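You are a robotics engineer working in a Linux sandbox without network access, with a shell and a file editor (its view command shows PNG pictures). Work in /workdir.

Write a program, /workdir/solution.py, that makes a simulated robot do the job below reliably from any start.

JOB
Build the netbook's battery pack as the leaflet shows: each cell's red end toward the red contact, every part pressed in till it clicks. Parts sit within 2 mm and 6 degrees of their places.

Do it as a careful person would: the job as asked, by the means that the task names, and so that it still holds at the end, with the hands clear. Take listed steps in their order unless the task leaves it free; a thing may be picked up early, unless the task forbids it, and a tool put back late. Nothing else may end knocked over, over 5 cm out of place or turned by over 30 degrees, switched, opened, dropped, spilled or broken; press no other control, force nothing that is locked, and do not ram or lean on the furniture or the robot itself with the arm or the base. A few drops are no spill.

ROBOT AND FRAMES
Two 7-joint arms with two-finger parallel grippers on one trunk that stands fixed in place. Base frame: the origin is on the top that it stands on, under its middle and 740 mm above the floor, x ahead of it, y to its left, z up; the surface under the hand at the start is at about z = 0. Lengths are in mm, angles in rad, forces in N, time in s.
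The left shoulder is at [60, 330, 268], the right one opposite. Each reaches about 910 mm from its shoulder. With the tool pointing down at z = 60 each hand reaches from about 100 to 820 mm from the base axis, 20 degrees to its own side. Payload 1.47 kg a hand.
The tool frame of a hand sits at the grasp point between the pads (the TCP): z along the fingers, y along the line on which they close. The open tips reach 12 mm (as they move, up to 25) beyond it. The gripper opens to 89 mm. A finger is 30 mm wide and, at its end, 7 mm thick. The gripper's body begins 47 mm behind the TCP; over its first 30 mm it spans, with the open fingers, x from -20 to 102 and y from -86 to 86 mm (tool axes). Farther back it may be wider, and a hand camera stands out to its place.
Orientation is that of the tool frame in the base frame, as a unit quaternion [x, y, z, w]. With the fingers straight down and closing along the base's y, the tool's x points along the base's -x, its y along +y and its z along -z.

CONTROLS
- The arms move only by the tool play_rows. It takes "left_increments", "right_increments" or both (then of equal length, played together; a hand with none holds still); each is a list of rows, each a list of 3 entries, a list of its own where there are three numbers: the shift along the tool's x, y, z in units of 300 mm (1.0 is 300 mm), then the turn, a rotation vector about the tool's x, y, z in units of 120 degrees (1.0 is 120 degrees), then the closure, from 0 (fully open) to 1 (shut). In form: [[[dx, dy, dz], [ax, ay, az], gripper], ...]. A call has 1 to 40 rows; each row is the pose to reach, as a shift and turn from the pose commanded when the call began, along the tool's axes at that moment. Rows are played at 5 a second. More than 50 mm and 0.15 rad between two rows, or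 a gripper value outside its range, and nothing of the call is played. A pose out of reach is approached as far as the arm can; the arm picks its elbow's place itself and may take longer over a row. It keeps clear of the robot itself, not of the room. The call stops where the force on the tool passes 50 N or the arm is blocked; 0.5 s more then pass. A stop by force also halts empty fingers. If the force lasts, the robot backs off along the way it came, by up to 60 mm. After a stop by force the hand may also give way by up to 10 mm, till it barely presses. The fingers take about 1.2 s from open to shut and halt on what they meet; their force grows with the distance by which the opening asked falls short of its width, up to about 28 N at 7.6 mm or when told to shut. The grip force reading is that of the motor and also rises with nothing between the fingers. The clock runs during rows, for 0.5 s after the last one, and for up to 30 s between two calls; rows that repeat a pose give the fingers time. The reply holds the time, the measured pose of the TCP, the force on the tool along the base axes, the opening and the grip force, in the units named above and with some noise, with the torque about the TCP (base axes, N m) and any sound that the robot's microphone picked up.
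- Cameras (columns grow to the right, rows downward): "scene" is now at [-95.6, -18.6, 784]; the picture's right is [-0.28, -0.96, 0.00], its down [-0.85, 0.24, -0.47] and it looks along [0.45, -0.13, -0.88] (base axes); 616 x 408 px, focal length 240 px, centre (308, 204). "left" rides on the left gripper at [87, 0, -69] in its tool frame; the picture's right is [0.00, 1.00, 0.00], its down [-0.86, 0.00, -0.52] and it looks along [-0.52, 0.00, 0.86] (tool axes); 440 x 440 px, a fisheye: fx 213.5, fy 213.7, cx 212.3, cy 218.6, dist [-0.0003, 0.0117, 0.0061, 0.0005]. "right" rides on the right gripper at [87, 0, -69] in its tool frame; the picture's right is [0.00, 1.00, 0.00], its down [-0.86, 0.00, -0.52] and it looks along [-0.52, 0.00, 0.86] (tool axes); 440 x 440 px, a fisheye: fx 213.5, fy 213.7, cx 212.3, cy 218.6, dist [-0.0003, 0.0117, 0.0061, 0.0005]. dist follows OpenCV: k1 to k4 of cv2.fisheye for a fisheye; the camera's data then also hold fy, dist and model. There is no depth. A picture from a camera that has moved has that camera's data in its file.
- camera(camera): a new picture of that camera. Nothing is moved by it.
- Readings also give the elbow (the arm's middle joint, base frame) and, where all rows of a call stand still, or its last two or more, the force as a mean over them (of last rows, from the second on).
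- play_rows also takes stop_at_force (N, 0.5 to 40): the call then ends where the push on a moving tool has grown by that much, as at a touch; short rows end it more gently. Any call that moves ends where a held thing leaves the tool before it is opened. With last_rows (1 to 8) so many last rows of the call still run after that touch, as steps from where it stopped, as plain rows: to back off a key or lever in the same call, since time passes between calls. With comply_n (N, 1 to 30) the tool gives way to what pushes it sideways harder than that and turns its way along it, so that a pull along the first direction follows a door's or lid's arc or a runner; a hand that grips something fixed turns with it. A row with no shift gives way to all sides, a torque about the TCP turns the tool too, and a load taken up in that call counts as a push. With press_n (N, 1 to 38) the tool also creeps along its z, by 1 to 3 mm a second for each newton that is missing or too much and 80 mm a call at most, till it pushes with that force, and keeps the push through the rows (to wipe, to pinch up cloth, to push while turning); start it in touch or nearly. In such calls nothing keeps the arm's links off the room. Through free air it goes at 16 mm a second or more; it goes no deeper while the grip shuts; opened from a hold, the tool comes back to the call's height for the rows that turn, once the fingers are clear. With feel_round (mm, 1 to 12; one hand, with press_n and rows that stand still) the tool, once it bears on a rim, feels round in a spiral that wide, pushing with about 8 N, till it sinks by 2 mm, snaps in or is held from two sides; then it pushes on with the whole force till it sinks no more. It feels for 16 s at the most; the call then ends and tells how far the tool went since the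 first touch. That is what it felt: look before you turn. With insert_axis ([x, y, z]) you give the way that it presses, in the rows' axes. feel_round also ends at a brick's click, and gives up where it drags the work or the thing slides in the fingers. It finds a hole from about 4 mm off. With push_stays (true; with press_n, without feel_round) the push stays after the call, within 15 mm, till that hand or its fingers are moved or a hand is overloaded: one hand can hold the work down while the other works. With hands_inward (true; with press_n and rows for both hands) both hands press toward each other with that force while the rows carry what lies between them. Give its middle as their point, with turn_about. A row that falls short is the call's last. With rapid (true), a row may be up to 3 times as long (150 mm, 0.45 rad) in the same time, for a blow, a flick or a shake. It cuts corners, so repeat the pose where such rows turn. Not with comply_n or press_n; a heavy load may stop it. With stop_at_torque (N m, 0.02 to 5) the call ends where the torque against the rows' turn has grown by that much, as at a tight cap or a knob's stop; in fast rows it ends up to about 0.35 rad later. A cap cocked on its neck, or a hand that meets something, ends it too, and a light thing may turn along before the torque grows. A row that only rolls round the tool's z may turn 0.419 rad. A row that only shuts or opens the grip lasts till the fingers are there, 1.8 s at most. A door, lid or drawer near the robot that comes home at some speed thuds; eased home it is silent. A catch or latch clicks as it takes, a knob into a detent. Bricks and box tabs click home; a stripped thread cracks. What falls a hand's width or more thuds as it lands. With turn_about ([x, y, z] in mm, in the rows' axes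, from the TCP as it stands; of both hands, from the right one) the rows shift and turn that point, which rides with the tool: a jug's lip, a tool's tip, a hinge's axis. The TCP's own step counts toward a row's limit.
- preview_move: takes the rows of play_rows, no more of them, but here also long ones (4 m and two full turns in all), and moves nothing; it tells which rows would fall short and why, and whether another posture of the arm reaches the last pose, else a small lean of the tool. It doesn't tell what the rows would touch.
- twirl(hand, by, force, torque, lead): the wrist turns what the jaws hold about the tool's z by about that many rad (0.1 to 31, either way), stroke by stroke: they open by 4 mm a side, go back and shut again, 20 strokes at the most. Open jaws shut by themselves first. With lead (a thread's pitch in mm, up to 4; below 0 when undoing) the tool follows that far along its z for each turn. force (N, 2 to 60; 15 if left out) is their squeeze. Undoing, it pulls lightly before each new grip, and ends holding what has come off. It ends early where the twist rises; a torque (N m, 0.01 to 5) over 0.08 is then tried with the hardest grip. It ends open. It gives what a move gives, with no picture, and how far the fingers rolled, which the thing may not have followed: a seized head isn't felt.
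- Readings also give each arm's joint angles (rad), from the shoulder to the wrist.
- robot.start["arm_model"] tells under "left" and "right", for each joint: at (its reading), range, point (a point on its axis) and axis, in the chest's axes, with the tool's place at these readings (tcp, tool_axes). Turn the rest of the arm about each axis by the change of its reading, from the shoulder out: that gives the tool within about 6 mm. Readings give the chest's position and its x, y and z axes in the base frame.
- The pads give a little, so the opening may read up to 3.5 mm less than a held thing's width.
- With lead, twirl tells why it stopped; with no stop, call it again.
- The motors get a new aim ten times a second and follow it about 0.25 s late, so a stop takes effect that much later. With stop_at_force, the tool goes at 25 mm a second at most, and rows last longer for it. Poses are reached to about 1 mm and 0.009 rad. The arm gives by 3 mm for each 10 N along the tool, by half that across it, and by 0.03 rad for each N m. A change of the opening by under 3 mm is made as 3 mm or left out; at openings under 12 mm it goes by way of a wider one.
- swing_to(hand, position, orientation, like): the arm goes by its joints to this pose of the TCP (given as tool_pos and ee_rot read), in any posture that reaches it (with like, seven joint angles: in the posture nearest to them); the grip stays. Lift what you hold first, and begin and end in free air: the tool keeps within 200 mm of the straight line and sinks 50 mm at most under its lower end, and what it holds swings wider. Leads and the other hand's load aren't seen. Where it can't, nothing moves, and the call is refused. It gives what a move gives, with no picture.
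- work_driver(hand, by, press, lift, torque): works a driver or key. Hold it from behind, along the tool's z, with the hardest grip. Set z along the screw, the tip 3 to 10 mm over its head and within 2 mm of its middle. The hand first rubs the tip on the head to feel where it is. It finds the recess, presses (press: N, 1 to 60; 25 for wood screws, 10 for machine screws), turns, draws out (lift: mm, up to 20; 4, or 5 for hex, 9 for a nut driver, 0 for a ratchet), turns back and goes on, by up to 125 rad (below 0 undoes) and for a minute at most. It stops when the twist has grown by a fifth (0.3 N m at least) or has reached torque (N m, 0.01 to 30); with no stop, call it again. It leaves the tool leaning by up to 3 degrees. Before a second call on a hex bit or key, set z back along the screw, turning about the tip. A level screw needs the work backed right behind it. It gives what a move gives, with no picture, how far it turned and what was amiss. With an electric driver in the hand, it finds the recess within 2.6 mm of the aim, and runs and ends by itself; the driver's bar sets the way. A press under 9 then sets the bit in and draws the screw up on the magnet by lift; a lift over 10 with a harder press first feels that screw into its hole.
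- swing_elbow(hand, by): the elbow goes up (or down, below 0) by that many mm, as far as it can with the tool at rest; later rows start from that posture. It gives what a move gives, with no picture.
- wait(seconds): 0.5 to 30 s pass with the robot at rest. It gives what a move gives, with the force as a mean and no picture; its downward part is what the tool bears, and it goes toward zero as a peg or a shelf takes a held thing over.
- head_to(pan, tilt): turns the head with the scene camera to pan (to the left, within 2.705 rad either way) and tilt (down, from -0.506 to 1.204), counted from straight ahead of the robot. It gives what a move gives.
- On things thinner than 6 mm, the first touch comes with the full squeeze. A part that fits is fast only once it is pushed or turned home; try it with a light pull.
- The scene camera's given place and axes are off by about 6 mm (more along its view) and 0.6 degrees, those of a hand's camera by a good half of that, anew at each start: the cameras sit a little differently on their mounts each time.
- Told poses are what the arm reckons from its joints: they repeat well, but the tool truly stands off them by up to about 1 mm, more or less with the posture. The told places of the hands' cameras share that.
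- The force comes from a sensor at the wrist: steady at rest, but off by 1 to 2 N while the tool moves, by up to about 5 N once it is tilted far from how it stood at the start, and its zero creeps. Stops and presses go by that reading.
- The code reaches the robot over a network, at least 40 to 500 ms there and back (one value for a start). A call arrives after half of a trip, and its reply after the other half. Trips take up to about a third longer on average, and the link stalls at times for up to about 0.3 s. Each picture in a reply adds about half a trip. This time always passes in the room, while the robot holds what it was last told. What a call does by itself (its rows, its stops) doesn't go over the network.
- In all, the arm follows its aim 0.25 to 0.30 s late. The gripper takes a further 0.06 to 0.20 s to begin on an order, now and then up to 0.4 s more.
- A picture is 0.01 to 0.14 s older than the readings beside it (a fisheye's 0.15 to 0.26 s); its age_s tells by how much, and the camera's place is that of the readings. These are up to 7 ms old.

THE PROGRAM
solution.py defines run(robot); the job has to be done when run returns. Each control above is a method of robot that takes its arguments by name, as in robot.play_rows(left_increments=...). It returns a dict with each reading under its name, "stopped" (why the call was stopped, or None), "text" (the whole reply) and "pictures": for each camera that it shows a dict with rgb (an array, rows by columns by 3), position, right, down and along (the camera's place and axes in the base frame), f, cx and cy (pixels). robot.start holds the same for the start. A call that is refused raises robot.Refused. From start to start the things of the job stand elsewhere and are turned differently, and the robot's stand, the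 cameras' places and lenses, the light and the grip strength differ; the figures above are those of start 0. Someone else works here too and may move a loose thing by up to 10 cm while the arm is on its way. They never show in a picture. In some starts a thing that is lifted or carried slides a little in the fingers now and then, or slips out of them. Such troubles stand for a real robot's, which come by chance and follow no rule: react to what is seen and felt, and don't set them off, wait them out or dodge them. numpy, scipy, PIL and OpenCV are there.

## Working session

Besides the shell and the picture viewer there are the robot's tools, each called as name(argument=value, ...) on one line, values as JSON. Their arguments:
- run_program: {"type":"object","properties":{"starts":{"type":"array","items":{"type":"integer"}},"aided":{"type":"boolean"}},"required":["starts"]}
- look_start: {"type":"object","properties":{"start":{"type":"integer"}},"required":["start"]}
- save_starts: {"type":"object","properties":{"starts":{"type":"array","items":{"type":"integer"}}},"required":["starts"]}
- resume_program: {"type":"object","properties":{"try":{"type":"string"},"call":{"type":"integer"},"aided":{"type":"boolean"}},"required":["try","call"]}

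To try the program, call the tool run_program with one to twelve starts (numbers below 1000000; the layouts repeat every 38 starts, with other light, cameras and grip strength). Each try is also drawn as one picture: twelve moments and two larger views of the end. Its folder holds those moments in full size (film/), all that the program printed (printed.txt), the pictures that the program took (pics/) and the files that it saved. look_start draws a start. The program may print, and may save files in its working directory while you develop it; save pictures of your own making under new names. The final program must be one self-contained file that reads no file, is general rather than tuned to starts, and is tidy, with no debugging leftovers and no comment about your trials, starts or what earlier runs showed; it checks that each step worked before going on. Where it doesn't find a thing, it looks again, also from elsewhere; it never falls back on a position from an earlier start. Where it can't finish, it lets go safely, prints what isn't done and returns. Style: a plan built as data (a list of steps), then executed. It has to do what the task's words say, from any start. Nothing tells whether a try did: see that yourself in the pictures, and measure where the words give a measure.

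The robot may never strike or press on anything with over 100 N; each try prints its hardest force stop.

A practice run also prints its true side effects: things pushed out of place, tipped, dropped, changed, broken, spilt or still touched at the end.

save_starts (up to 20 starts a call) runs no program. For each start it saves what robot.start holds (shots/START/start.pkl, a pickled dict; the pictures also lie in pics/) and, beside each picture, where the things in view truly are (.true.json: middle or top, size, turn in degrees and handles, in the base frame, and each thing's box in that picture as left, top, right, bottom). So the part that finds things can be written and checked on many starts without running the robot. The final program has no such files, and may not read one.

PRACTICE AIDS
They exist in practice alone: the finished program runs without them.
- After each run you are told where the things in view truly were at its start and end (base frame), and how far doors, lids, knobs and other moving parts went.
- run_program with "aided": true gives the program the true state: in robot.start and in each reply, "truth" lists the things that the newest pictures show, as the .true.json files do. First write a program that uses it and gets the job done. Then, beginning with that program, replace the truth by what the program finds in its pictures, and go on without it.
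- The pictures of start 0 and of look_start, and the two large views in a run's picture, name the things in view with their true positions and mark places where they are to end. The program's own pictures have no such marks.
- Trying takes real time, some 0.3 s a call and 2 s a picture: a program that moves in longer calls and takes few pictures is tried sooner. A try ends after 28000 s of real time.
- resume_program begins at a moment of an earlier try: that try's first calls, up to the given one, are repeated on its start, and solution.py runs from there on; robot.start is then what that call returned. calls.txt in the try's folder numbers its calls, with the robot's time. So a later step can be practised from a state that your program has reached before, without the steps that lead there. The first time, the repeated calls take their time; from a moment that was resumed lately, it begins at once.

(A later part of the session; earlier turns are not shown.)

```bash
cd /workdir && ls && wc -l src/* && cat solution.py && cat build.sh && cat wrap_plain.py && cat devrun.py
```

```text
__pycache__
build.sh
c1.py
c10.py
c11.py
c12.py
c13.py
c2.py
c3.py
c4.py
c5.py
c6.py
c7.py
c8.py
c9.py
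cal0.pkl
cal1.pkl
calib0.py
calib1.py
data.py
dev.py
devrun.py
e1.py
e2.py
e3.py
ed.py
f1.py
f2.py
f3.py
f4.py
fake.py
fit0.py
g1.py
g2.py
g3.py
g4.py
g5.py
i1.py
i2.py
i3.py
l1.py
l2.py
l3.py
lg.py
lib0.py
mos.py
o1.py
o2.py
o3.py
o4.py
o5.py
o6.py
o7.py
o8.py
o9.py
off.py
pack.py
pack_v1.py
pics
rp.py
runs
s1.py
s10.py
s11.py
s12.py
s2.py
s3.py
s4.py
s5.py
s6.py
s7.py
s8.py
s9.py
shots
show.sh
show0.py
solution.py
src
src_v026
src_v031
st1.py
start0
summ.py
t1.py
t2.py
t3.py
tp.py
tr.py
vd.py
vis0.py
wrap_plain.py
wrap_resume.py
  130 src/10_geometry.py
  142 src/20_things.py
  370 src/30_vision.py
  152 src/40_arm.py
  120 src/45_grips.py
  187 src/50_rig.py
  361 src/60_skills.py
   94 src/70_plan.py
 1556 total
import sys,glob,pickle,re; sys.path.insert(0,'/workdir')
import numpy as np, devrun
CASES={'031_start148/state1116':12,'031_start146/state389':6,'031_start114/state61':1,'031_start124/state63':1,'031_start138/state309':5}
def run(robot):
    now=np.r_[robot.start['left_joint angles'],robot.start['right_joint angles']]
    def far(c): return abs(np.concatenate([a[1] for a in pickle.load(open(f'/workdir/runs/{c}.pkl','rb'))['arms']])-now).max()
    c=min(CASES,key=far); print(c,far(c))
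    devrun.main(robot,resume=f'/workdir/runs/{c}.pkl',upto=CASES[c])
#!/bin/bash
cd /workdir && python3 - <<'P'
import glob
open('pack.py','w').write('\n\n'.join(open(f).read().rstrip('\n')+'\n' for f in sorted(glob.glob('src/*.py'))))
P
import sys; sys.path.insert(0,'/workdir')
import devrun
def run(robot): devrun.main(robot)
"dev harness: logs to log.txt, saves overlays and state for resuming"
import sys,os,time,traceback,pickle,glob; sys.path.insert(0,'/workdir')
import pack
from pack import *
from vd import overlay
NAMES={LID:'battery lid',CELL:'lithium cell',CONNECTOR:'blade connector',LINK:'link contact',RED:'red contact',BLACK:'black contact',CIRCUIT:'protection board'}
KINDS={k.name:k for k in NAMES}
class G: n=0; t=0; truth={}; b=None; ov=0; f=None; step=''; chaos=None; drops=0; most=0
def L(*a):
    if G.f is None: G.f=open('log.txt','a')
    print(f'#{G.n} {G.t:.0f}s',*a,file=G.f,flush=True)
def r(v,d=1): return np.round(np.asarray(v,float),d).tolist()
class Rec:
    def __init__(s,robot): s._r=robot; s.start=robot.start; s.Refused=robot.Refused
    def __getattr__(s,n):
        f=getattr(s._r,n)
        def g(**k):
            try: rep=f(**k)
            except s.Refused as e: L('REFUSED',n,e,r(k.get('position',0)),r(k.get('like',0),2)); raise
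            G.n+=1; G.t=rep.get('time_s',G.t)
            if n=='camera' and rep.get('truth'): G.truth=rep['truth']
            ex=[l for l in rep['text'].split('\n') if 'heard' in l]
            if n=='play_rows':
                h='left' if 'left_increments' in k else 'right'; rows=k[h+'_increments']
                L(f"   rows {h[0]} n{len(rows)} d{r(np.array(rows[-1][0])*300)} a{r(np.array(rows[-1][1])*120)} feel {k.get('stop_at_force') or k.get('feel_round') and 'ROUND'} -> {r(rep[h+'_tool_pos'])} F{r(rep[h+'_ft_force'])} w{rep[h+'_width']}",(rep['stopped'] or '')[:60],*ex)
            elif n=='swing_to':
                h=k['hand']; L(f"   swing {h[0]} {r(k['position'],0)} q{r(k['like'])} dq{abs(np.array(rep[h+'_joint angles'])-k['like']).max():.2f} w{rep[h+'_width']}",rep['stopped'] or '',*ex)
            elif ex or rep['stopped']: L('  ',n,rep['stopped'],*ex)
            if n=='swing_to' and G.chaos and G.b and not rep['stopped']:
                arm=G.b.arms[k['hand']=='right']
                if arm.load and G.drops<G.most and G.rng.random()<G.chaos.get(arm.load.kind.name,G.chaos['*']) and rep[arm.side+'_tool_pos'][2]<200:
                    G.drops+=1; d=G.rng.normal(size=3)*(6,10,0); arm.read(rep); d=(d@arm.pose[:3,:3]/300).tolist(); L('CHAOS drop',arm.load.kind.name)
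                    play=s.__getattr__('play_rows'); key=arm.side+'_increments'
                    play(**{key:[[d,[0,0,0],1.]]}); play(**{key:[[[0,0,0],[0,0,0],max(0,1-(arm.width+14)/89)]]*3}); rep=play(**{key:[[[0,0,0],[0,0,0],1.]]})
            return rep
        return g
def true_of(kind,at):
    T=G.truth; T=T['things'] if isinstance(T,dict) and 'things' in T else T
    c=[t for t in T if t['name']==NAMES[kind]]
    if not c: return ''
    t=min(c,key=lambda t:norm(np.array(t['centre'])-place(at)))
    return f"err{r(place(at)-t['centre'])} true yaw{t['yaw']} tilt{t['tilt']}"
def desc(T): return f"{r(place(T))} x{r(T[:3,0],2)} z{r(T[:3,2],2)}"
_adjust=pack.adjust
def adjust(bodies,shots,cover,reaches=(5,3,1.5,1,1),lenses=()):
    _adjust(bodies,shots,cover,reaches,lenses)
    who=sys._getframe(1).f_code.co_name
    if who not in('fit','calibrate','find_leaflet') and reaches[-1]<=1:
        b=bodies[0]; kind=[k for k in NAMES if k.shape is b.shape]
        L(f"  {who} sup",[r(support(b,[s],cover),2) for s in shots],'moved',r(offset(np.eye(4),inv(b.prior)@b.pose)*[1,1,1,57,57,57]),true_of(kind[0],b.pose) if kind else '',
          *[f"body{r(offset(x.prior,x.pose)*[1,1,1,57,57,57])}" for x in bodies[1:]],*[f"lens{r(offset(np.eye(4),x.pose)*[1,1,1,57,57,57])}" for x in lenses])
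        show(who,shots,bodies,cover)
def show(who,shots,bodies,cover):
    b=bodies[0]; size=max(norm(p,axis=1).max() for ps in b.shape.values() for p in ps); ims=[]
    for s in shots:
        d=norm(place(s.camera-b.pose)); ims.append(overlay(s,bodies,cover,centre=place(b.pose),r=float(min(215*(size+25)/d,220)),size=400))
    cv2.imwrite(f'ov{G.n:04d}_{who}.jpg',np.hstack(ims)[...,::-1])
pack.adjust=adjust
_orient=pack.orient
def orient(kind,at,shots,cover):
    o=_orient(kind,at,shots,cover)
    if kind.mark and sys._getframe(1).f_code.co_name!='fit': L('  orient','kept' if o[0] is at else 'FLIPPED',r(o[1],2))
    return o
pack.orient=orient
_find=pack.find
def find(kind,shots,bench,region,known,count=1,starts=(),seats=()):
    pickle.dump(dict(kind=kind.name,shots=[s.n for s in shots],board=bench.board,shell=bench.shell,leaflet=bench.leaflet,things=[(t.kind.name,t.pose,t.seated,t in known) for t in bench.things],
        mounts={s.n:(s.mount.pose,s.wobble.pose) for s in shots},region=region,count=count,starts=starts,seats=seats,truth=G.truth),open(f'find{G.n}_{kind.name[:3]}.pkl','wb'))
    t0=time.process_time(); f=_find(kind,shots,bench,region,known,count,starts,seats)
    for sc,t in f: L(f'  find {kind.name} {sc:.2f}',desc(t.pose),true_of(kind,t.pose),f'{time.process_time()-t0:.0f}s')
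    if len(shots)<4 and f: show('find',shots,[Guess(f[0][1].pose,(),kind.shape,kind.blind)],bench.clutter([t for t in bench.things if t not in known]))
    if not f: L('  find',kind.name,'none')
    return f
pack.find=find
_sag=pack.sag
def sag(at,shot):
    v=_sag(at,shot); L(f'  sag {v:.2f} bottom dir {np.degrees(np.arctan2(*(-np.sign(v)*at[1::-1,2]))):.0f} eye',r(carry(inv(at),place(shot.camera)),0)); return v
pack.sag=sag
_shoot=Rig.shoot
def shoot(self,arm):
    s=_shoot(self,arm); s.n=G.n
    pickle.dump(dict(n=G.n,side=arm.side,told=s.told,cover=s.cover,mount=s.mount.pose,held=[(a.load.kind.name,a.pose@a.held) for a in self.arms if a.load]),open('shots.pkl','ab')); return s
Rig.shoot=shoot
def wrap(name):
    f=getattr(Builder,name)
    def g(self,*a,**k):
        extra=''
        if name=='close_on': extra=f'w{a[2].width} gap{a[2].gap} cost{a[2].cost:.1f} tool {desc(a[2].tool)}'
        L(name,*[x.side for x in a if isinstance(x,Arm)],extra); t0=time.process_time()
        try: return f(self,*a,**k)
        except Setback as e: L('SETBACK',name,e); raise
    setattr(Builder,name,g)
for n,f in list(vars(Builder).items()):
    if callable(f) and n not in('placings','gauge','handier','can_seat','can_pass','sits','choose','whim') and not n.startswith('_'): wrap(n)
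_carry=pack.advance
def advance(builder,steps,failures):
    G.b=builder; L('=====',steps[0].name,f'cpu {time.process_time():.0f}')
    st=dict(n=G.n,step=len(PLAN)-len(steps),board=builder.bench.board,shell=builder.bench.shell,leaflet=builder.bench.leaflet,things=[(t.kind.name,t.pose,t.seated,t.doubtful) for t in builder.bench.things],setbacks=builder.setbacks,
            mounts=[(a.mount.pose,a.mount.prior) for a in builder.arms],start=G.start,arms=[(a.pose,a.joints,a.width) for a in builder.arms],hold=[(a.load and a.load.kind.name,a.held,a.load and a.load.doubtful,a.asked) for a in builder.arms])
    pickle.dump(st,open(f'state{G.n}.pkl','wb'))
    return _carry(builder,steps,failures)
pack.advance=advance
def main(robot,resume=None,upto=None,chaos=None,most=6):
    G.chaos,G.most,G.rng=chaos,most,np.random.default_rng(0 if resume else int(robot.start['pictures']['scene']['rgb'].sum()))
    rec=Rec(robot); G.start=robot.start
    if upto: del PLAN[upto:]
    if resume:
        st=pickle.load(open(resume,'rb')); G.n=st['n']; G.start=rec.start=st['start']; now=robot.start; del PLAN[:st['step']]
        def find_bench(self):
            B=self.bench; B.board,B.shell,B.leaflet=st['board'],st['shell'],st['leaflet']; B.things=[Thing(KINDS[n],*p) for n,*p in st['things']]; self.setbacks=st.get('setbacks',0)
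            for a,(m,p),(l,h,g,k) in zip(self.arms,st['mounts'],st['hold']):
                a.mount.pose,a.mount.prior=m,p; a.read(now); a.load=l and Thing(KINDS[l],np.eye(4),False,bool(g)); a.held,a.asked=h,k
        Builder.find_bench=find_bench
    G.start={k:v for k,v in G.start.items()}
    try: pack.run(rec)
    except Exception: traceback.print_exc(); L(traceback.format_exc())
    L('end',f'cpu {time.process_time():.0f}')
```

```bash
cd /workdir && cat src/10_geometry* src/20_things* src/70_plan*
```

```text
"""Builds the netbook's battery pack.

Poses are 4x4 matrices in the robot's base frame, in mm. A box is the matrix that maps the cube
[-1, 1]^3 onto it, so that it can be carried along by a pose like any other frame.
"""
import itertools
from contextlib import suppress
from dataclasses import dataclass
from functools import cache, partial

import cv2
import numpy as np
from numpy import radians
from numpy.linalg import inv, norm
from scipy import ndimage
from scipy.spatial import ConvexHull
from scipy.spatial.transform import Rotation

X, Y, Z = np.eye(3)


class Setback(Exception):
    """Something did not go as planned; the step may be tried again."""


class Refusal(Setback):
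    """The robot has refused a call."""


# ---------------------------------------------------------------------------------- geometry

def pose(shift=(0, 0, 0), turn=(0, 0, 0)):
    """Poses from shifts and rotation vectors."""
    shift, turn = np.broadcast_arrays(np.asarray(shift, float), np.asarray(turn, float))
    out = np.tile(np.eye(4), shift.shape[:-1] + (1, 1))
    out[..., :3, :3] = Rotation.from_rotvec(turn.reshape(-1, 3).copy()).as_matrix().reshape(shift.shape + (3,))
    out[..., :3, 3] = shift
    return out


def spin(axis, degrees):
    return pose(turn=np.multiply.outer(radians(degrees), axis))


def frame(x, z, at=(0, 0, 0)):
    """Poses whose z axis lies along z, and whose x axis lies as near to x as it can."""
    x, z, at = np.broadcast_arrays(x, unit(z), at)
    y = unit(np.cross(z, x))
    out = pose(at)
    out[..., :3, :3] = np.stack([np.cross(y, z), y, z], -1)
    return out


def unit(v):
    return v / np.maximum(norm(v, axis=-1, keepdims=True), 1e-9)


def place(T):
    return T[..., :3, 3]


def carry(T, points):
    return points @ T[:3, :3].T + T[:3, 3]


def turn_of(T):
    return Rotation.from_matrix(T[:3, :3]).as_rotvec()


def offset(a, b):
    """The shift and the turn, along the base's axes, that take pose a to pose b."""
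    return np.r_[place(b) - place(a), turn_of(b @ inv(a))]


def moved(T, by):
    """Pose T after such a shift and turn."""
    return pose(place(T) + by[:3], by[3:]) @ pose(-place(T)) @ T


def box(x0, x1, y0, y1, z0, z1):
    out = np.diag([abs(x1 - x0) / 2, abs(y1 - y0) / 2, abs(z1 - z0) / 2, 1])
    out[:3, 3] = (x0 + x1) / 2, (y0 + y1) / 2, (z0 + z1) / 2
    return out


def block(size, at=(0, 0, 0)):
    return pose(at) @ np.diag([*np.divide(size, 2), 1])


def corners(b):
    return carry(b, np.array(list(itertools.product((-1., 1.), repeat=3))))


def bottom(b):
    return b[..., 2, 3] - abs(b[..., 2, :3]).sum(-1)


def top(b):
    return b[..., 2, 3] + abs(b[..., 2, :3]).sum(-1)


def clearance(a, b, enough=20.):
    """The least gap between the boxes a (..., n) and b (..., m), counted up to `enough`."""
    size_a, size_b = norm(a[..., :3, :3], axis=-2), norm(b[..., :3, :3], axis=-2)
    axes_a, axes_b = a[..., :3, :3] / size_a[..., None, :], b[..., :3, :3] / size_b[..., None, :]
    apart = place(a)[..., :, None, :] - place(b)[..., None, :, :]
    local = np.einsum('...nmi,...mij->...nmj', apart, axes_b)
    gap = norm(np.maximum(abs(local) - size_b[..., None, :, :], 0), axis=-1) - norm(size_a, axis=-1)[..., None]
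    close = np.nonzero(gap < enough)
    ea, eb = (np.broadcast_to(e, gap.shape + (3, 3))[close].swapaxes(1, 2)
              for e in (a[..., :, None, :3, :3], b[..., None, :, :3, :3]))
    ways = unit(np.concatenate([ea, eb, np.cross(ea[:, :, None], eb[:, None]).reshape(-1, 9, 3)], 1))
    spans = abs(ways @ np.concatenate([ea, eb], 1).swapaxes(1, 2)).sum(-1)
    splits = abs(ways @ apart[close][..., None])[..., 0] - spans
    gap[close] = np.where(spans > 1e-3, splits, -np.inf).max(-1)
    return gap.min((-1, -2), initial=enough)


def crosses(starts, ends, boxes):
    """Which of the line segments pass through one of the boxes."""
    into = inv(boxes)
    a, b = (np.einsum('mij,...j->...mi', into[:, :3, :3], p) + into[:, :3, 3] for p in (starts, ends))
    way = np.where(abs(b - a) < 1e-9, 1e-9, b - a)
    low, high = (-1 - a) / way, (1 - a) / way
    enter, leave = np.minimum(low, high).max(-1), np.maximum(low, high).min(-1)
    return ((enter < leave) & (leave > 0) & (enter < 1)).any(-1)


def ramp(value, low, high):
    return np.clip((value - low) / (high - low), 0, 1)
# ------------------------------------------------------------------------------------ things

def dots(xs, ys, zs):
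    return np.array(list(itertools.product(xs, ys, zs)), float)


def rod(length, radius):
    return np.array([carry(spin(X, a), np.array([s * length / 2, radius, 0])) for a in range(0, 360, 15) for s in (1, -1)])


@dataclass(eq=False)
class Mark:
    """What tells a part from itself turned by one of the `flips`: points that have a colour, and others that lack it."""
    flips: np.ndarray
    colour: str
    points: np.ndarray
    screen: tuple = ()      # boxes of the part that can hide the points
    foil: np.ndarray = None


@dataclass(eq=False)
class Kind:
    """A kind of part. Its x axis runs along it, y goes through its faces, and z is up once it is seated."""
    name: str
    size: tuple
    depth: float            # how far below its top the finger tips hold it for seating
    turns: np.ndarray       # the turns that leave it as it is
    shape: dict             # its colours, each with the corners of the convex pieces that have it
    blind: tuple = ()       # boxes that hide those pieces from the sides where they have another colour
    mark: Mark = None

    @property
    def box(self):
        return block(self.size)

    @property
    def thin(self):
        return self.size[1] < 10

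    def guess(self, at, slack):
        return Guess(at, slack, self.shape, self.blind)


def contact(colour, depth):
    strips = [corners(box(-17.5, 17.5, s * 2.1, s * 2.15, -4.5, 4.5)) for s in (1, -1)]
    return Kind(f'{colour} contact', (41, 5, 19), depth, spin(Z, [0, 180]),
                {colour: [corners(block((41, 4.2, 19)))], 'grey': strips}, [block((40, 3.8, 18))])


BLACK, RED, LINK = contact('black', 5.5), contact('red', 5.5), contact('yellow', 7)
CIRCUIT = Kind('protection board', (110, 7, 19), 8, spin(Z, [0]),
               {'circuit': [corners(box(-55, 55, 3.4, 3.5, -9.5, 9.5))],
                'lacquer': [corners(box(-55, 55, 0.5, 3.1, -9.5, 9.5))],
                'white': [corners(box(36, 52, -3.5, 0.5, -2, 9))]},
               [box(-70, 70, 3.2, 3.3, -25, 10.5)],
               Mark(spin(np.array([Z, X, Y]), 180), 'light', dots((40, 44, 48), (-3.6,), (1, 3.5, 6)),
                    [box(-55, 55, 0.6, 3.5, -30, 30), box(34, 54, -3.5, 0.3, -3, 11)],
                    np.r_[dots((27, 30), (0.4,), (-3, 0, 3)), dots((40, 44, 48), (0.4,), (-5, -6.5))]))
CONNECTOR = Kind('blade connector', (34, 7, 19), 7, spin(Z, [0, 180]), {'blue': [corners(block((34, 7, 19)))]}, (),
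                 Mark(spin(Y, [180]), 'blue', dots(range(-12, 13), (-3.5, 3.5), (-4, -7)), [block((34, 6, 19))]))
CELL = Kind('cell', (65, 18, 18), 12, spin(X, np.arange(0, 360, 15)), {'cell': [rod(65, 9)]},
            [box(s * 32.6, s * 32.7, -15, 15, -15, 15) for s in (1, -1)],
            Mark(spin(Z, [180]), 'red', dots((24, 26, 28), (0,), (0,))))
LID = Kind('lid', (232, 58, 14), 10, spin(Z, [0]), {'grey': [corners(box(-116, 116, -29, 29, 6.9, 7))]}, (),
           Mark(spin(Z, [180]), 'grey', dots(range(68, 95, 2), (-8, -3, 2, 7), (7,))))


@dataclass(eq=False)
class Thing:
    kind: Kind
    pose: np.ndarray
    seated: bool = False
    doubtful: bool = False      # it is not known for certain how it lies

    @property
    def box(self):
        return self.pose @ self.kind.box


# The fixtures and the furniture, in the frame of the work board: on the table, under the board's middle.
BOARD_TOP = 12.
BOARD = box(-150, 150, -380, 380, 0, BOARD_TOP)
NEST_MIDDLE = pose((-10, 0, 0))
NEST = NEST_MIDDLE @ np.array([box(s * 30, s * 37.7, -45.1, 45.1, 12, 20) for s in (1, -1)]
                              + [box(-22.1, 22.1, s * 117, s * 124.7, 12, 20) for s in (1, -1)])
HOLDERS = np.array([block((47.4, 12.8, 9), (75, y, 16.5)) for y in (170, 220, 270, 320)]
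                   + [block((14.4, 117.4, 8.6), (-15, 245, 16.3)), block((14.4, 41.4, 8.6), (-85, 245, 16.3))])
CRADLES = np.array([block((20.6, 51.4, 8), (x, y, 16)) for x in (85, 10, -65) for y in (-195, -299.5)])
ROOM = np.array([box(-900, 900, -1500, 1500, -100, 0), BOARD,
                 box(380, 500, -1500, 1500, 0, 1500), box(-900, 900, 628, 700, 0, 1500),  # the walls
                 box(-900, 900, -900, -630, 0, 280)])                                  # the next bench
LEAF = spin(Y, 20) @ box(0, 0.1, -210, 210, 0, 282)     # the leaflet's face, from the middle of its foot
LEAFLET = np.array([pose((93, 0, 0)) @ spin(Z, turn) @ pose((-93, 0, 0)) @ spin(Y, 20) @ box(-3, 3, -215, 215, 0, 285)
                    for turn in (0, 180)])
POLE = np.array([box(-100, 80, -35, 35, 0, 125), box(-130, 0, -30, 30, 0, 900)])
FEET = np.array([pose((60, y, 0)) @ spin(Z, turn) @ box(-radius, radius, -0.41 * radius, 0.41 * radius, 0, height)
                 for y in (330, -330) for radius, height in ((62, 10), (50, 160)) for turn in (0, 45, 90, 135)])     # of the arms
STRAYS = box(-900, 900, -900, 900, 0, 32)     # where a thing may lie that someone has moved
TRAY = np.array([box(-29.2, 29.2, -116, 116, 12, 23)]       # the shell from outside, in its own frame
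                + [box(-25, 25, s * 110.5, s * 113.7, 12, 33.2) for s in (1, -1)])
SHELL = np.array([box(x0, x1, -116, 116, 12, z1) for x0, x1, z1 in  # its floor and walls
                  ((-29.2, 29.2, 14), (-29.2, -14.2, 23), (4.6, 6.9, 23), (25.8, 29.2, 23))] + [*TRAY[1:]])


def tops(boxes):
    """The top faces of upright boxes, as thin convex pieces."""
    return [corners(b @ box(-1, 1, -1, 1, 0.98, 1)) for b in boxes]


class Bench:
    """What is known of the scene."""

    def __init__(self):
        self.board = self.shell = self.leaflet = None
        self.things = []

    def furniture(self):
        """The table, the work board, and what stands round them."""
        return np.array([*self.board @ ROOM, *self.leaflet @ LEAFLET, *POLE, *FEET])

    def clutter(self, but=()):
        """Everything that stands on the table or the work board."""
        loose = [t.box for t in self.things if t not in but]
        return np.array([*self.board @ np.concatenate([HOLDERS, CRADLES, NEST]), *self.shell @ SHELL, *loose])

    def boxes(self, but=()):
        return np.concatenate([self.furniture(), self.clutter(but)])

    def loose(self, kind):
        return [thing for thing in self.things if thing.kind is kind and not thing.seated]

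    def ground(self, points, things=()):
        """The height of what is under the points: one of the things, the shell, the work board or the table."""
        return np.max([top(b) * (abs(carry(inv(b), points * (1, 1, 0) + b[2, 3] * Z)) < 1).all(-1)
                       for b in (self.board @ BOARD, self.shell @ TRAY[0], *(thing.box for thing in things))], 0)

    def region(self, middle, reach):
        """The part of the table round a point in which things can lie: (x0, x1, y0, y1)."""
        x, y = middle[:2]
        return max(x - reach, 20), min(x + reach, self.board[0, 3] + 350), y - reach, y + reach


# ---------------------------------------------------------------------------------- the plan

@dataclass(eq=False)
class Step:
    """One part to be fitted."""
    name: str
    kind: Kind
    seat: np.ndarray        # its pose in the shell's frame
    entry: float = 12.      # how far above the seat it still touches nothing
    drop: float = 7.        # how far above the seat it may be let go
    push: tuple = (0, 0)    # where on its top it is pressed


PLAN = [
    Step('protection board', CIRCUIT, frame(-Y, Z, (-22.35, 25.1, 23.5))),
    Step('blade connector', CONNECTOR, frame(-Y, Z, (-22.35, -72.1, 23.5))),
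    Step('black contact', BLACK, frame(X, Z, (5.55, 107.3, 23.5)), entry=22, drop=8, push=(0, -5.5)),
    Step('red contact', RED, frame(X, Z, (5.55, -107.3, 23.5)), entry=22, drop=8, push=(0, 5.5)),
    *(Step(f'{side} link', LINK, frame(X, Z, (5.5, y, 23.5))) for side, y in (('left', 35.6), ('right', -35.6))),
    *(Step(f'{side} {row} cell', CELL, frame(-Y, Z, (x, y, 23)), entry=22, drop=16)
      for row, x in (('back', 16.3), ('front', -5)) for side, y in (('left', 71.3), ('middle', -0.2), ('right', -71.7))),
    Step('lid', LID, frame(-Y, Z, (0, 0, 30)), entry=15),
]


def fetch(builder, steps, failures):
    """Gets hold of a part for the first of the steps; one that has fallen into its place is pressed in, which is told."""
    step, bench = steps[0], builder.bench
    seats, loose = [bench.shell @ s.seat for s in steps if s.kind is step.kind], bench.loose(step.kind)
    if not loose or failures and len(loose) < len(seats) or failures % 4 == 3:
        builder.take_stock([s.kind for s in steps])
    thing = builder.choose(steps)
    arm = builder.handier(thing)[failures // 2 % 2]
    shots = builder.locate(arm, thing, seats)
    if builder.sits(thing, step):
        thing.pose = bench.shell @ step.seat
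        builder.press(arm, thing, step, again=True)
    elif any(builder.sits(thing, later) for later in steps):
        raise Setback(f'the {step.kind.name} has fallen into the place of a later one')
    elif failures % 5 == 4 or not ways_to_pick(thing, bench):
        builder.nudge(arm, thing)
    else:
        builder.pick(arm, thing, shots)
    return thing.seated


def advance(builder, steps, failures):
    """Does what comes next for the first of the steps; tells whether its part is then pressed in."""
    step, arm = steps[0], next((arm for arm in builder.arms if arm.load), None)
    if not arm:
        return fetch(builder, steps, failures)
    if failures < 3 and not arm.load.doubtful and builder.can_seat(arm, step):
        builder.press(arm, builder.insert(arm, step), step)
        return True
    if failures < 3 and not arm.load.doubtful and builder.can_pass(arm):
        builder.hand_over(arm)
    elif failures < 3 and step.kind is CIRCUIT and abs(arm.held[2, 1]) > 0.5 and builder.can_pass(arm):
        builder.inspect(arm)
    else:
        builder.lay_down(arm)
    return False


def carry_out(builder, steps):
    """Does the first of the steps, trying again after setbacks; tells whether it is done."""
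    failures = 0    # in a row
    for _ in range(30):
        try:
            if advance(builder, steps, failures):
                return True
            failures = 0
        except Setback as setback:
            print(f'{steps[0].name}: {setback}')
            failures, builder.setbacks = failures + 1, builder.setbacks + 1
            with suppress(Setback):
                builder.back_off()
                for arm in builder.arms if failures > 1 else ():
                    builder.park(arm)
    return False


def run(robot):
    builder, steps = Builder(robot), list(PLAN)
    builder.find_bench()
    while steps and carry_out(builder, steps):
        print(f'{steps.pop(0).name}: pressed in')
    for arm in builder.arms:
        with suppress(Setback):
            if arm.load:
                builder.lay_down(arm)
        with suppress(Setback):
            builder.park(arm)
    if steps:
        print('not done:', ', '.join(step.name for step in steps))
```

```bash
cd /workdir && cat src/60_skills*
```

```text
# ---------------------------------------------------------------------------- handling parts

UNSEEN = Kind('whatever lies about', (600, 1000, 80), 0, None, {})
HOVER = 28.     # how far above its seat a part is measured
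FIRM = 40.      # the hardest push on a part, in N


class Builder(Rig):
    """What the robot can do with the parts."""

    setbacks = 0    # with the part in question

    def whim(self, count):
        """Costs that grow with the setbacks and vary by chance, so that what has failed is not simply done again."""
        return self.dice.normal(size=count) * np.clip(self.setbacks - 1, 0, 6) / 2

    def find_bench(self):
        """Finds the work board with the head's camera."""
        picture = self.robot.start['pictures']['scene']
        for pan in (0, 0.5, -0.5, None):
            board = find_board(picture)
            if board is not None:
                self.bench.board, self.bench.shell = board, board @ NEST_MIDDLE
                self.bench.leaflet = board @ pose((165, 0, 0)) @ np.diag([1, 1.4, 1, 1])     # it may stand to either side
                return
            if pan is not None:
                self.call('head_to', pan=pan, tilt=1.1)
                picture = self.call('camera', camera='scene')['pictures']['scene']
        raise Setback('the work board is not to be seen')

    def take_stock(self, kinds):
        """Looks over the whole bench for the loose parts, which are of these kinds, and measures the fixtures."""
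        bench, shots = self.bench, []
        seated, last = [thing for thing in bench.things if thing.seated], {kind: bench.loose(kind) for kind in kinds}
        bench.things = [*seated, Thing(UNSEEN, bench.board)]
        for arm in self.arms[::-1]:
            self.park(arm)
        for arm in self.arms:
            shots += self.survey(arm) + ([] if seated else self.circle(arm))
            self.park(arm)
        if not seated:
            board, sure = calibrate(shots, bench.board)
            if sure < 0.35:
                raise Setback('the shell is not to be seen in its nest')
            bench.board, bench.shell, bench.leaflet = board, board @ NEST_MIDDLE, find_leaflet(shots, board)
        bench.things = seated
        for kind in (LID, CELL, CONNECTOR, LINK, RED, BLACK, CIRCUIT):
            if kind in kinds:
                found = find(kind, shots, bench, bench.region(place(bench.board), 520), bench.things, kinds.count(kind),
                             [thing.pose for thing in last[kind]])
                bench.things += [thing for _, thing in found]

    def locate(self, arm, thing, seats):
        """Looks at a loose part from close by and from two or more sides, following it if it has been moved."""
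        bench, kind = self.bench, thing.kind
        self.park(self.other(arm), RAISED if arm.sign * thing.pose[1, 3] < -120 else PARKED)
        for _ in range(3):
            shots, found, spot, slant = [], [], place(thing.pose), self.whim(3)

            def liking(way):
                return (12 * abs(way[:, 2] - 0.87) + 4 * kind.thin * ramp(abs(way @ thing.pose[:3, 1]), 0.5, 0) + way @ slant
                        + sum(8 * ramp(way @ unit(place(s.camera) - spot), 0.6, 1) for s in shots))

            while len(shots) < 4 and not (found and found[0][0] > 0.42):
                shots.append(self.look(arm, corners(thing.box), liking, bench.boxes([thing]),
                                       (190, 230) if kind is LID else (135, 160, 200)))
                if len(shots) > 1:
                    found = find(kind, shots, bench, bench.region(spot, 120), [t for t in bench.things if t is not thing],
                                 starts=[thing.pose], seats=[seat for seat in seats if norm(place(seat) - spot) < 70])
            if not found:
                break
            at = found[0][1].pose
            thing.pose = at if kind.mark or at[:3, 2] @ thing.pose[:3, 2] > 0 else at @ spin(Y, 180)
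            if norm(place(at) - spot) < 20:
                return shots
        bench.things.remove(thing)
        raise Setback(f'the {kind.name} is no longer where it was')

    def find_top(self, arm, thing):
        """Tries to tell a contact's top from its foot, as upside down it does not click; it has to lie flat on the mat."""
        bench, sags = self.bench, []
        if abs(thing.pose[2, 1]) < 0.99 or abs(thing.pose[2, 3] - BOARD_TOP - 2.5) > 2:
            return False
        for lean in (0, 0.2, -0.2):
            shot = self.look(arm, corners(thing.box), lambda way: abs(way @ thing.pose[:3, ::2] - (lean, 0)) @ (8, 30),
                             bench.boxes([thing]), (95, 110, 125, 150))
            guess = thing.kind.guess(thing.pose, (1, 0.1, 1, 0.1, 1, 0.1))
            adjust([guess], [shot], bench.clutter([thing]), (2, 1))
            sags.append(sag(guess.pose, shot))
            if abs(sum(sags)) > 0.16:
                thing.pose = thing.pose @ spin(Y, 180 * (sum(sags) < 0))
                return True
        return False

    def close_on(self, arm, thing, grip, at):
        """Slides the open fingers round the part, which is `at` that pose, and shuts them."""
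        target = at @ grip.tool
        arm.settle(target @ pose(-(thing.kind.depth + 8) * Z))
        arm.slide(target, step=5, stop_at_force=4)
        short = place(inv(arm.pose) @ target)[2]
        if short < 2:
            arm.grip(0)
            if abs(arm.width + 1 - grip.width) < 3:
                arm.load, arm.held = thing, inv(arm.pose) @ at
                arm.held[1, 3] = 0
                return
            arm.grip(grip.width + 2 * grip.gap)
        arm.withdraw(35)
        raise Setback(f'the fingers ' + ('missed' if short < 2 else 'met something beside') + f' the {thing.kind.name}')

    def handier(self, thing):
        """The arms in the order of the ease with which they get at a loose part."""
        ways = ways_to_pick(thing, self.bench)
        targets = thing.pose @ np.reshape([way.tool for way in ways], (-1, 4, 4))
        costs = np.array([2 * way.cost for way in ways])

        def effort(arm):
            obstacles = np.concatenate([self.bench.boxes(), self.other(arm).boxes()[:1]])
            return norm(place(thing.pose) - arm.shoulder) / 40 + next(self.openings(arm, targets, costs, 40, obstacles), [99])[0]

        return sorted(self.arms, key=effort)

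    def sits(self, thing, step):
        """Whether a loose part is in the step's place, the right way round, and only has to be pressed."""
        ways = inv(self.bench.shell @ step.seat) @ thing.pose @ thing.kind.turns
        return (thing.kind is step.kind and (abs(place(ways[0])) < (4, 3.5, 5)).all()
                and np.einsum('nii->n', ways[:, :3, :3]).max() > 2.93)

    def choose(self, steps):
        """The loose part to deal with next: one that has gone astray, or else the one that is easiest to get at."""
        bench, kind = self.bench, steps[0].kind

        def rank(thing):
            return (not self.sits(thing, steps[0]), any(self.sits(thing, step) for step in steps),
                    not thing.doubtful, clearance(thing.box[None], bench.shell @ TRAY) > 1,
                    min([way.cost for way in ways_to_pick(thing, bench)], default=np.inf))

        if not bench.loose(kind):
            raise Setback(f'no {kind.name} is to be seen')
        return min(bench.loose(kind), key=rank)

    def pick(self, arm, thing, shots):
        """Picks up a loose part, which these pictures show."""
        bench, kind, cover = self.bench, thing.kind, self.bench.clutter([thing])
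        if kind.mark:
            thing.doubtful = kind is CIRCUIT and orient(kind, thing.pose, shots, cover)[1] < SURE
        else:
            thing.doubtful = not self.find_top(arm, thing)
        ways = ways_to_pick(thing, bench)
        if not ways:
            raise Setback(f'there is no room for the fingers at the {kind.name}')
        costs = np.array([way.cost for way in ways]) + self.whim(len(ways))
        arm.grip(ways[costs.argmin()].width + 10)
        grip = ways[self.approach(arm, thing.pose @ [way.tool for way in ways], 2 * costs, 40)]
        if abs(arm.asked - grip.width - 2 * grip.gap) > 1:
            arm.grip(grip.width + 2 * grip.gap)
        last, guess = self.shoot(arm), kind.guess(thing.pose, (0.7,) * 6)
        adjust([guess], [*shots, last], cover, (2, 1, 1), [shot.wobble for shot in shots])
        if support(guess, [last], cover) < min(0.2, support(guess, shots, cover) - 0.4):
            raise Setback(f'the {kind.name} has been moved')
        self.close_on(arm, thing, grip, guess.pose)
        bench.things.remove(thing)
        self.clicks = 0
        arm.slide(pose(45 * Z) @ arm.pose, step=8)

    def nudge(self, arm, thing):
        """Pushes a loose part aside with the shut fingers, to where they have more room to grip it."""
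        pushes = list(ways_to_push(thing, self.bench))
        if not pushes:
            raise Setback(f'the fingers cannot get at the {thing.kind.name}')
        starts, shifts, costs = (np.array(column) for column in zip(*pushes))
        arm.grip(0)
        best = self.approach(arm, starts, costs + self.whim(len(costs)), 40)
        arm.settle(pose(20 * Z) @ starts[best])
        arm.slide(starts[best], step=5, stop_at_force=4)
        arm.slide(pose(shifts[best]) @ arm.pose, step=4, stop_at_force=6)
        thing.pose = pose(place(arm.pose - starts[best]) * (0.8, 0.8, 0)) @ thing.pose
        arm.slide(pose(40 * Z - shifts[best] / 4) @ arm.pose, step=8)

    def gauge(self, arm, shots, play, bodies=()):
        """Measures how the part sits in the hand; the fingers fix it to within `play` between them."""
        kind, cover = arm.load.kind, self.bench.clutter()
        closing = abs(arm.held[1, :3]) > 0.7
        for free in (4, 0.8):       # unless it has clearly slid, it is very nearly where it was taken
            slack = np.r_[np.where(closing, play, free), np.where(closing, 8, 1)] * (1, 1, 1, 0.1 if kind is CELL else 1, 1, 1)
            guess = kind.guess(arm.pose @ arm.held, slack)
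            adjust([guess], shots, cover, (8, 5, 3))
            adjust([guess, *bodies], shots, cover, (2, 1.5, 1, 1), [shot.wobble for shot in shots])
            if norm(place(guess.pose - guess.prior)) > 3.5:
                break
        if support(guess, shots, cover) > 0.2:
            arm.held = inv(arm.pose) @ guess.pose
        part = arm.pose @ arm.held
        turned, sure = orient(kind, part, shots, ())
        if turned is not part and sure > SURE:
            arm.held = inv(arm.pose) @ turned
            raise Setback(f'the {kind.name} has to be turned round')

    def present(self, giver):
        """Holds the part out in such a way that the other hand can take it."""
        taker, bench, ours = self.other(giver), self.bench, inv(giver.held)
        theirs = min(takeovers(giver.load.kind, giver.grasp()), key=lambda grip: grip.cost).tool
        level = frame(-Z, -giver.sign * Y) @ inv(frame((ours + theirs)[:3, 2] + 0.3 * Y * ours[1, 2] + 0.01 * Y,
                                                       (ours - theirs)[:3, 2]))
        places = carry(bench.board, dots((-90, -10, 60), (-190, 0, 190), (80, 130, 190)))
        parts = np.array([pose(at) @ spin(Z, yaw) @ level for at in places for yaw in range(-90, 91, 30)])
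        takings = parts[:, None] @ [theirs, theirs @ spin(Z, 180)]
        costs = (place(parts)[:, 2] / 100 + (abs(place(inv(bench.shell) @ parts))[:, :2] < (60, 150)).all(1)
                 + taker.postures(takings.reshape(-1, 4, 4))[1].reshape(len(parts), -1).min(1))
        obstacles = self.obstacles(giver)
        for _, index, joints in self.reachable(giver, parts @ ours, costs, giver.hand(), obstacles, 20):
            around = np.array([*bench.boxes(), *giver.body(joints, giver.hand()), STRAYS])
            ways = self.openings(taker, takings[index], np.zeros(2), 30, around)
            if (any(self.room(taker, way, PALM, around) > 15 and self.route(taker, way, around) for _, _, way in ways)
                    and self.travel(giver, joints, parts[index] @ ours, obstacles)):
                return
        raise Setback('the hands find no place to meet')

    def inspect(self, arm):
        """Shows the protection board's free face to the other hand's camera, to see at which end its plug is."""
        watcher, thing = self.other(arm), arm.load
        self.park(watcher)
        turns = spin(Z, range(-30, 31, 30))[:, None] @ frame(X, (0, -arm.sign, -0.3)) @ spin(Z, range(0, 360, 90))
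        targets = pose(carry(self.bench.board, dots((-90, -10), (-100, 0, 100), (130, 170))))[:, None] @ turns.reshape(-1, 4, 4)
        if not self.go(arm, targets.reshape(-1, 4, 4), self.whim(targets.size // 16)):
            raise Setback(f'the {arm.side} hand finds no place to show the {thing.kind.name}')
        part = arm.pose @ arm.held
        shot = self.look(watcher, corners(part @ thing.kind.box), lambda way: -12 * way @ part[:3, 1] * np.sign(arm.held[2, 1]),
                         np.concatenate([self.bench.boxes(), arm.boxes()[:-1]]), (135, 160, 200))
        part, sure = orient(thing.kind, part, [shot], ())
        if sure < SURE:
            raise Setback(f'the plug of the {thing.kind.name} is not to be seen')
        arm.held, thing.doubtful = inv(arm.pose) @ part, False

    def hand_over(self, giver):
        """Lets the other hand take the part by its upper edge."""
        taker, thing = self.other(giver), giver.load
        self.park(taker)
        taker.grip(35)
        self.present(giver)
        ways = takeovers(thing.kind, giver.grasp())
        self.approach(taker, giver.pose @ giver.held @ [way.tool for way in ways], np.array([2 * way.cost for way in ways]), 30)
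        shots = [self.shoot(giver), self.shoot(taker)]
        shots[1].wobble.slack = (1.2, 1.2, 1.2, 0.2, 0.2, 0.2)      # the arms agree less well in such postures
        self.gauge(giver, shots, 0.3)
        part = giver.pose @ giver.held
        grip = min(takeovers(thing.kind, giver.grasp()), key=lambda way: way.cost + 9 * norm(offset(taker.pose, part @ way.tool)[3:]))
        taker.grip(grip.width + 2 * grip.gap)
        self.close_on(taker, thing, grip, part)
        giver.release(5)
        giver.withdraw(40)

    def lay_down(self, arm):
        """Puts the part down on a free spot of the work board, and lets go of it."""
        bench, kind, ours = self.bench, arm.load.kind, inv(arm.held)
        self.park(self.other(arm))
        rest = resting_pose(kind, arm.grasp())
        parts = np.array([bench.board @ pose(spot) @ spin(Z, yaw) @ rest for yaw in range(0, 360, 45)
                          for spot in dots(range(-110, 111, 20), range(-340, 341, 20), [BOARD_TOP])])
        room = clearance((parts @ kind.box)[:, None], bench.clutter(), 45)
        room = np.minimum(room, 4 * clearance(parts[:, None] @ ours @ gripper(arm.width + 10), bench.boxes()[2:]))
        reach = norm(place(parts)[:, :2] - arm.shoulder[:2], axis=1)
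        costs = np.where(room > 5, (45 - room) / 3 + abs(reach - 380) / 15 + self.whim(len(room)), np.inf)
        part = parts[self.approach(arm, parts @ ours, costs, 45)]
        arm.slide(pose(-2 * Z) @ part @ ours, step=5, stop_at_force=3)
        thing = arm.release(4)
        thing.pose, thing.doubtful = part, True
        bench.things.append(thing)
        arm.withdraw(45)

    def can_seat(self, arm, step):
        """Whether the part is held from above and by its faces, and the fingers let it go deep enough."""
        targets, lifts = self.placings(arm, self.bench.shell @ step.seat)
        return targets[0, 2, 2] < -0.94 and abs(targets[0, :3, 1] @ (self.bench.shell @ step.seat)[:3, 1]) > 0.9 and lifts.min() <= step.drop

    def can_pass(self, arm):
        with suppress(Setback):
            return arm.load.kind.thin and takeovers(arm.load.kind, arm.grasp())

    def back_off(self):
        """Lifts the hands that are down among the parts."""
        for arm in self.arms:
            if arm.pose[2, 3] < 75:
                arm.slide(pose(30 * Z) @ arm.pose, step=8, stop_at_force=8)

    def placings(self, arm, seat):
        """The tool's poses that put the held part into its seat, and how far above each the fingers are stopped."""
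        targets = seat @ arm.load.kind.turns @ inv(arm.held)
        targets = targets[targets[:, 2, 2] < targets[:, 2, 2].min() + 0.01]
        lifts = np.arange(0, HOVER, 0.5)
        fingers = pose(np.outer(lifts, Z))[:, None, None] @ targets[:, None] @ gripper(arm.load.kind.size[1] + 3)[:4]
        return targets, lifts[(clearance(fingers, self.bench.clutter(), 1) > 0.2).argmax(0)]

    def insert(self, arm, step):
        """Lowers the part into its place in the shell, while the other hand's camera watches, and lets go of it."""
        bench, watcher, kind = self.bench, self.other(arm), step.kind
        self.park(watcher)
        seat = bench.shell @ step.seat
        targets, lifts = self.placings(arm, seat)
        self.approach(arm, targets, lifts, HOVER)
        lower = arm.boxes()[5:]
        points = corners(arm.pose @ arm.held @ kind.box)
        side = seat[:3, 1] * (1, 1, 0)
        view = self.look(watcher, points, lambda way: 12 * abs(way[:, 2] - 0.62) + 12 * (0.8 - (
            way @ side if kind is CIRCUIT else abs(way @ side))), np.concatenate([bench.boxes(), arm.boxes()[:-1]]),
                         (200, 240) if kind is LID else (135, 160, 200), pose(-HOVER * Z) @ lower)
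        for _ in range(3):
            shell = Guess(bench.shell, (0.3, 0.3, 0.01, 0.01, 0.01, 0.1), {'grey': tops([*TRAY, *inv(NEST_MIDDLE) @ NEST])})
            self.gauge(arm, [self.shoot(arm), view], 0.7, [shell])
            seat = shell.pose @ step.seat
            targets, lifts = self.placings(arm, seat)
            best = (inv(arm.pose) @ targets)[:, 0, 0].argmax()
            target, lift = targets[best], lifts[best]
            deep = target[2, 3] + max(lift, 1) + 2
            arm.settle(pose((HOVER - 6) * Z) @ target)
            arm.settle(pose(step.entry * Z) @ target)
            arm.slide(pose((lift - 0.5) * Z) @ target, step=3, stop_at_force=7)
            if arm.pose[2, 3] > deep:
                arm.slide(arm.pose, press_n=5, feel_round=3.5)
            if arm.pose[2, 3] < deep:
                thing = arm.release(3)
                thing.pose = seat
                bench.things.append(thing)
                return thing
            arm.slide(pose((HOVER + place(target - arm.pose)[2]) * Z) @ arm.pose, step=8)
            view = self.shoot(watcher)
        raise Setback(f'the {kind.name} does not go into its place')

    def push(self, arm, target):
        """Pushes down on the target, harder and harder till there is a click; gives how far beyond it the tool got."""
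        arm.settle(pose(7 * Z) @ target)
        free, strain = arm.force, np.zeros(3)
        arm.slide(pose(-1.5 * Z) @ target, step=3, stop_at_force=3)
        for _ in range(30):
            left, load = place(target - arm.pose), arm.force - free
            if self.clicks or left[2] > 3 or load[2] > (FIRM if left[2] > -3.5 else FIRM / 3):
                break
            further = np.r_[left[:2] + load[:2] / 6, -1.5]
            strain += further
            arm.slide(pose(place(arm.pose - target) + further) @ target)
        arm.slide(pose(35 * Z - strain) @ arm.pose, step=12)
        return left[2]

    def press(self, arm, thing, step, again=False):
        """Presses a part home with the shut finger tips. One that is pressed `again` may have clicked before."""
        kind, seat = thing.kind, thing.pose
        targets = frame(np.outer((1, -1), seat[:3, 0]), -Z, carry(seat, np.array([*step.push, kind.size[2] / 2])) + tip(0) * Z)
        if again:
            self.approach(arm, targets, np.zeros(2), 30)
        target = targets[(inv(arm.pose) @ targets)[:, 0, 0].argmax()]
        arm.slide(pose((place(target - arm.pose)[2] + 12) * Z) @ arm.pose, step=5)
        if self.clicks:
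            arm.withdraw(25)
        else:
            arm.grip(0)
            home = -1.5 < self.push(arm, target) < 3
            if not (self.clicks or home and again and kind.mark):
                if home and not kind.mark:
                    thing.pose = seat @ spin(Y, 180)      # a contact that is home without a click is upside down
                raise Setback(f'the {kind.name} did not click')
        thing.seated, self.clicks, self.setbacks = True, 0, 0
```

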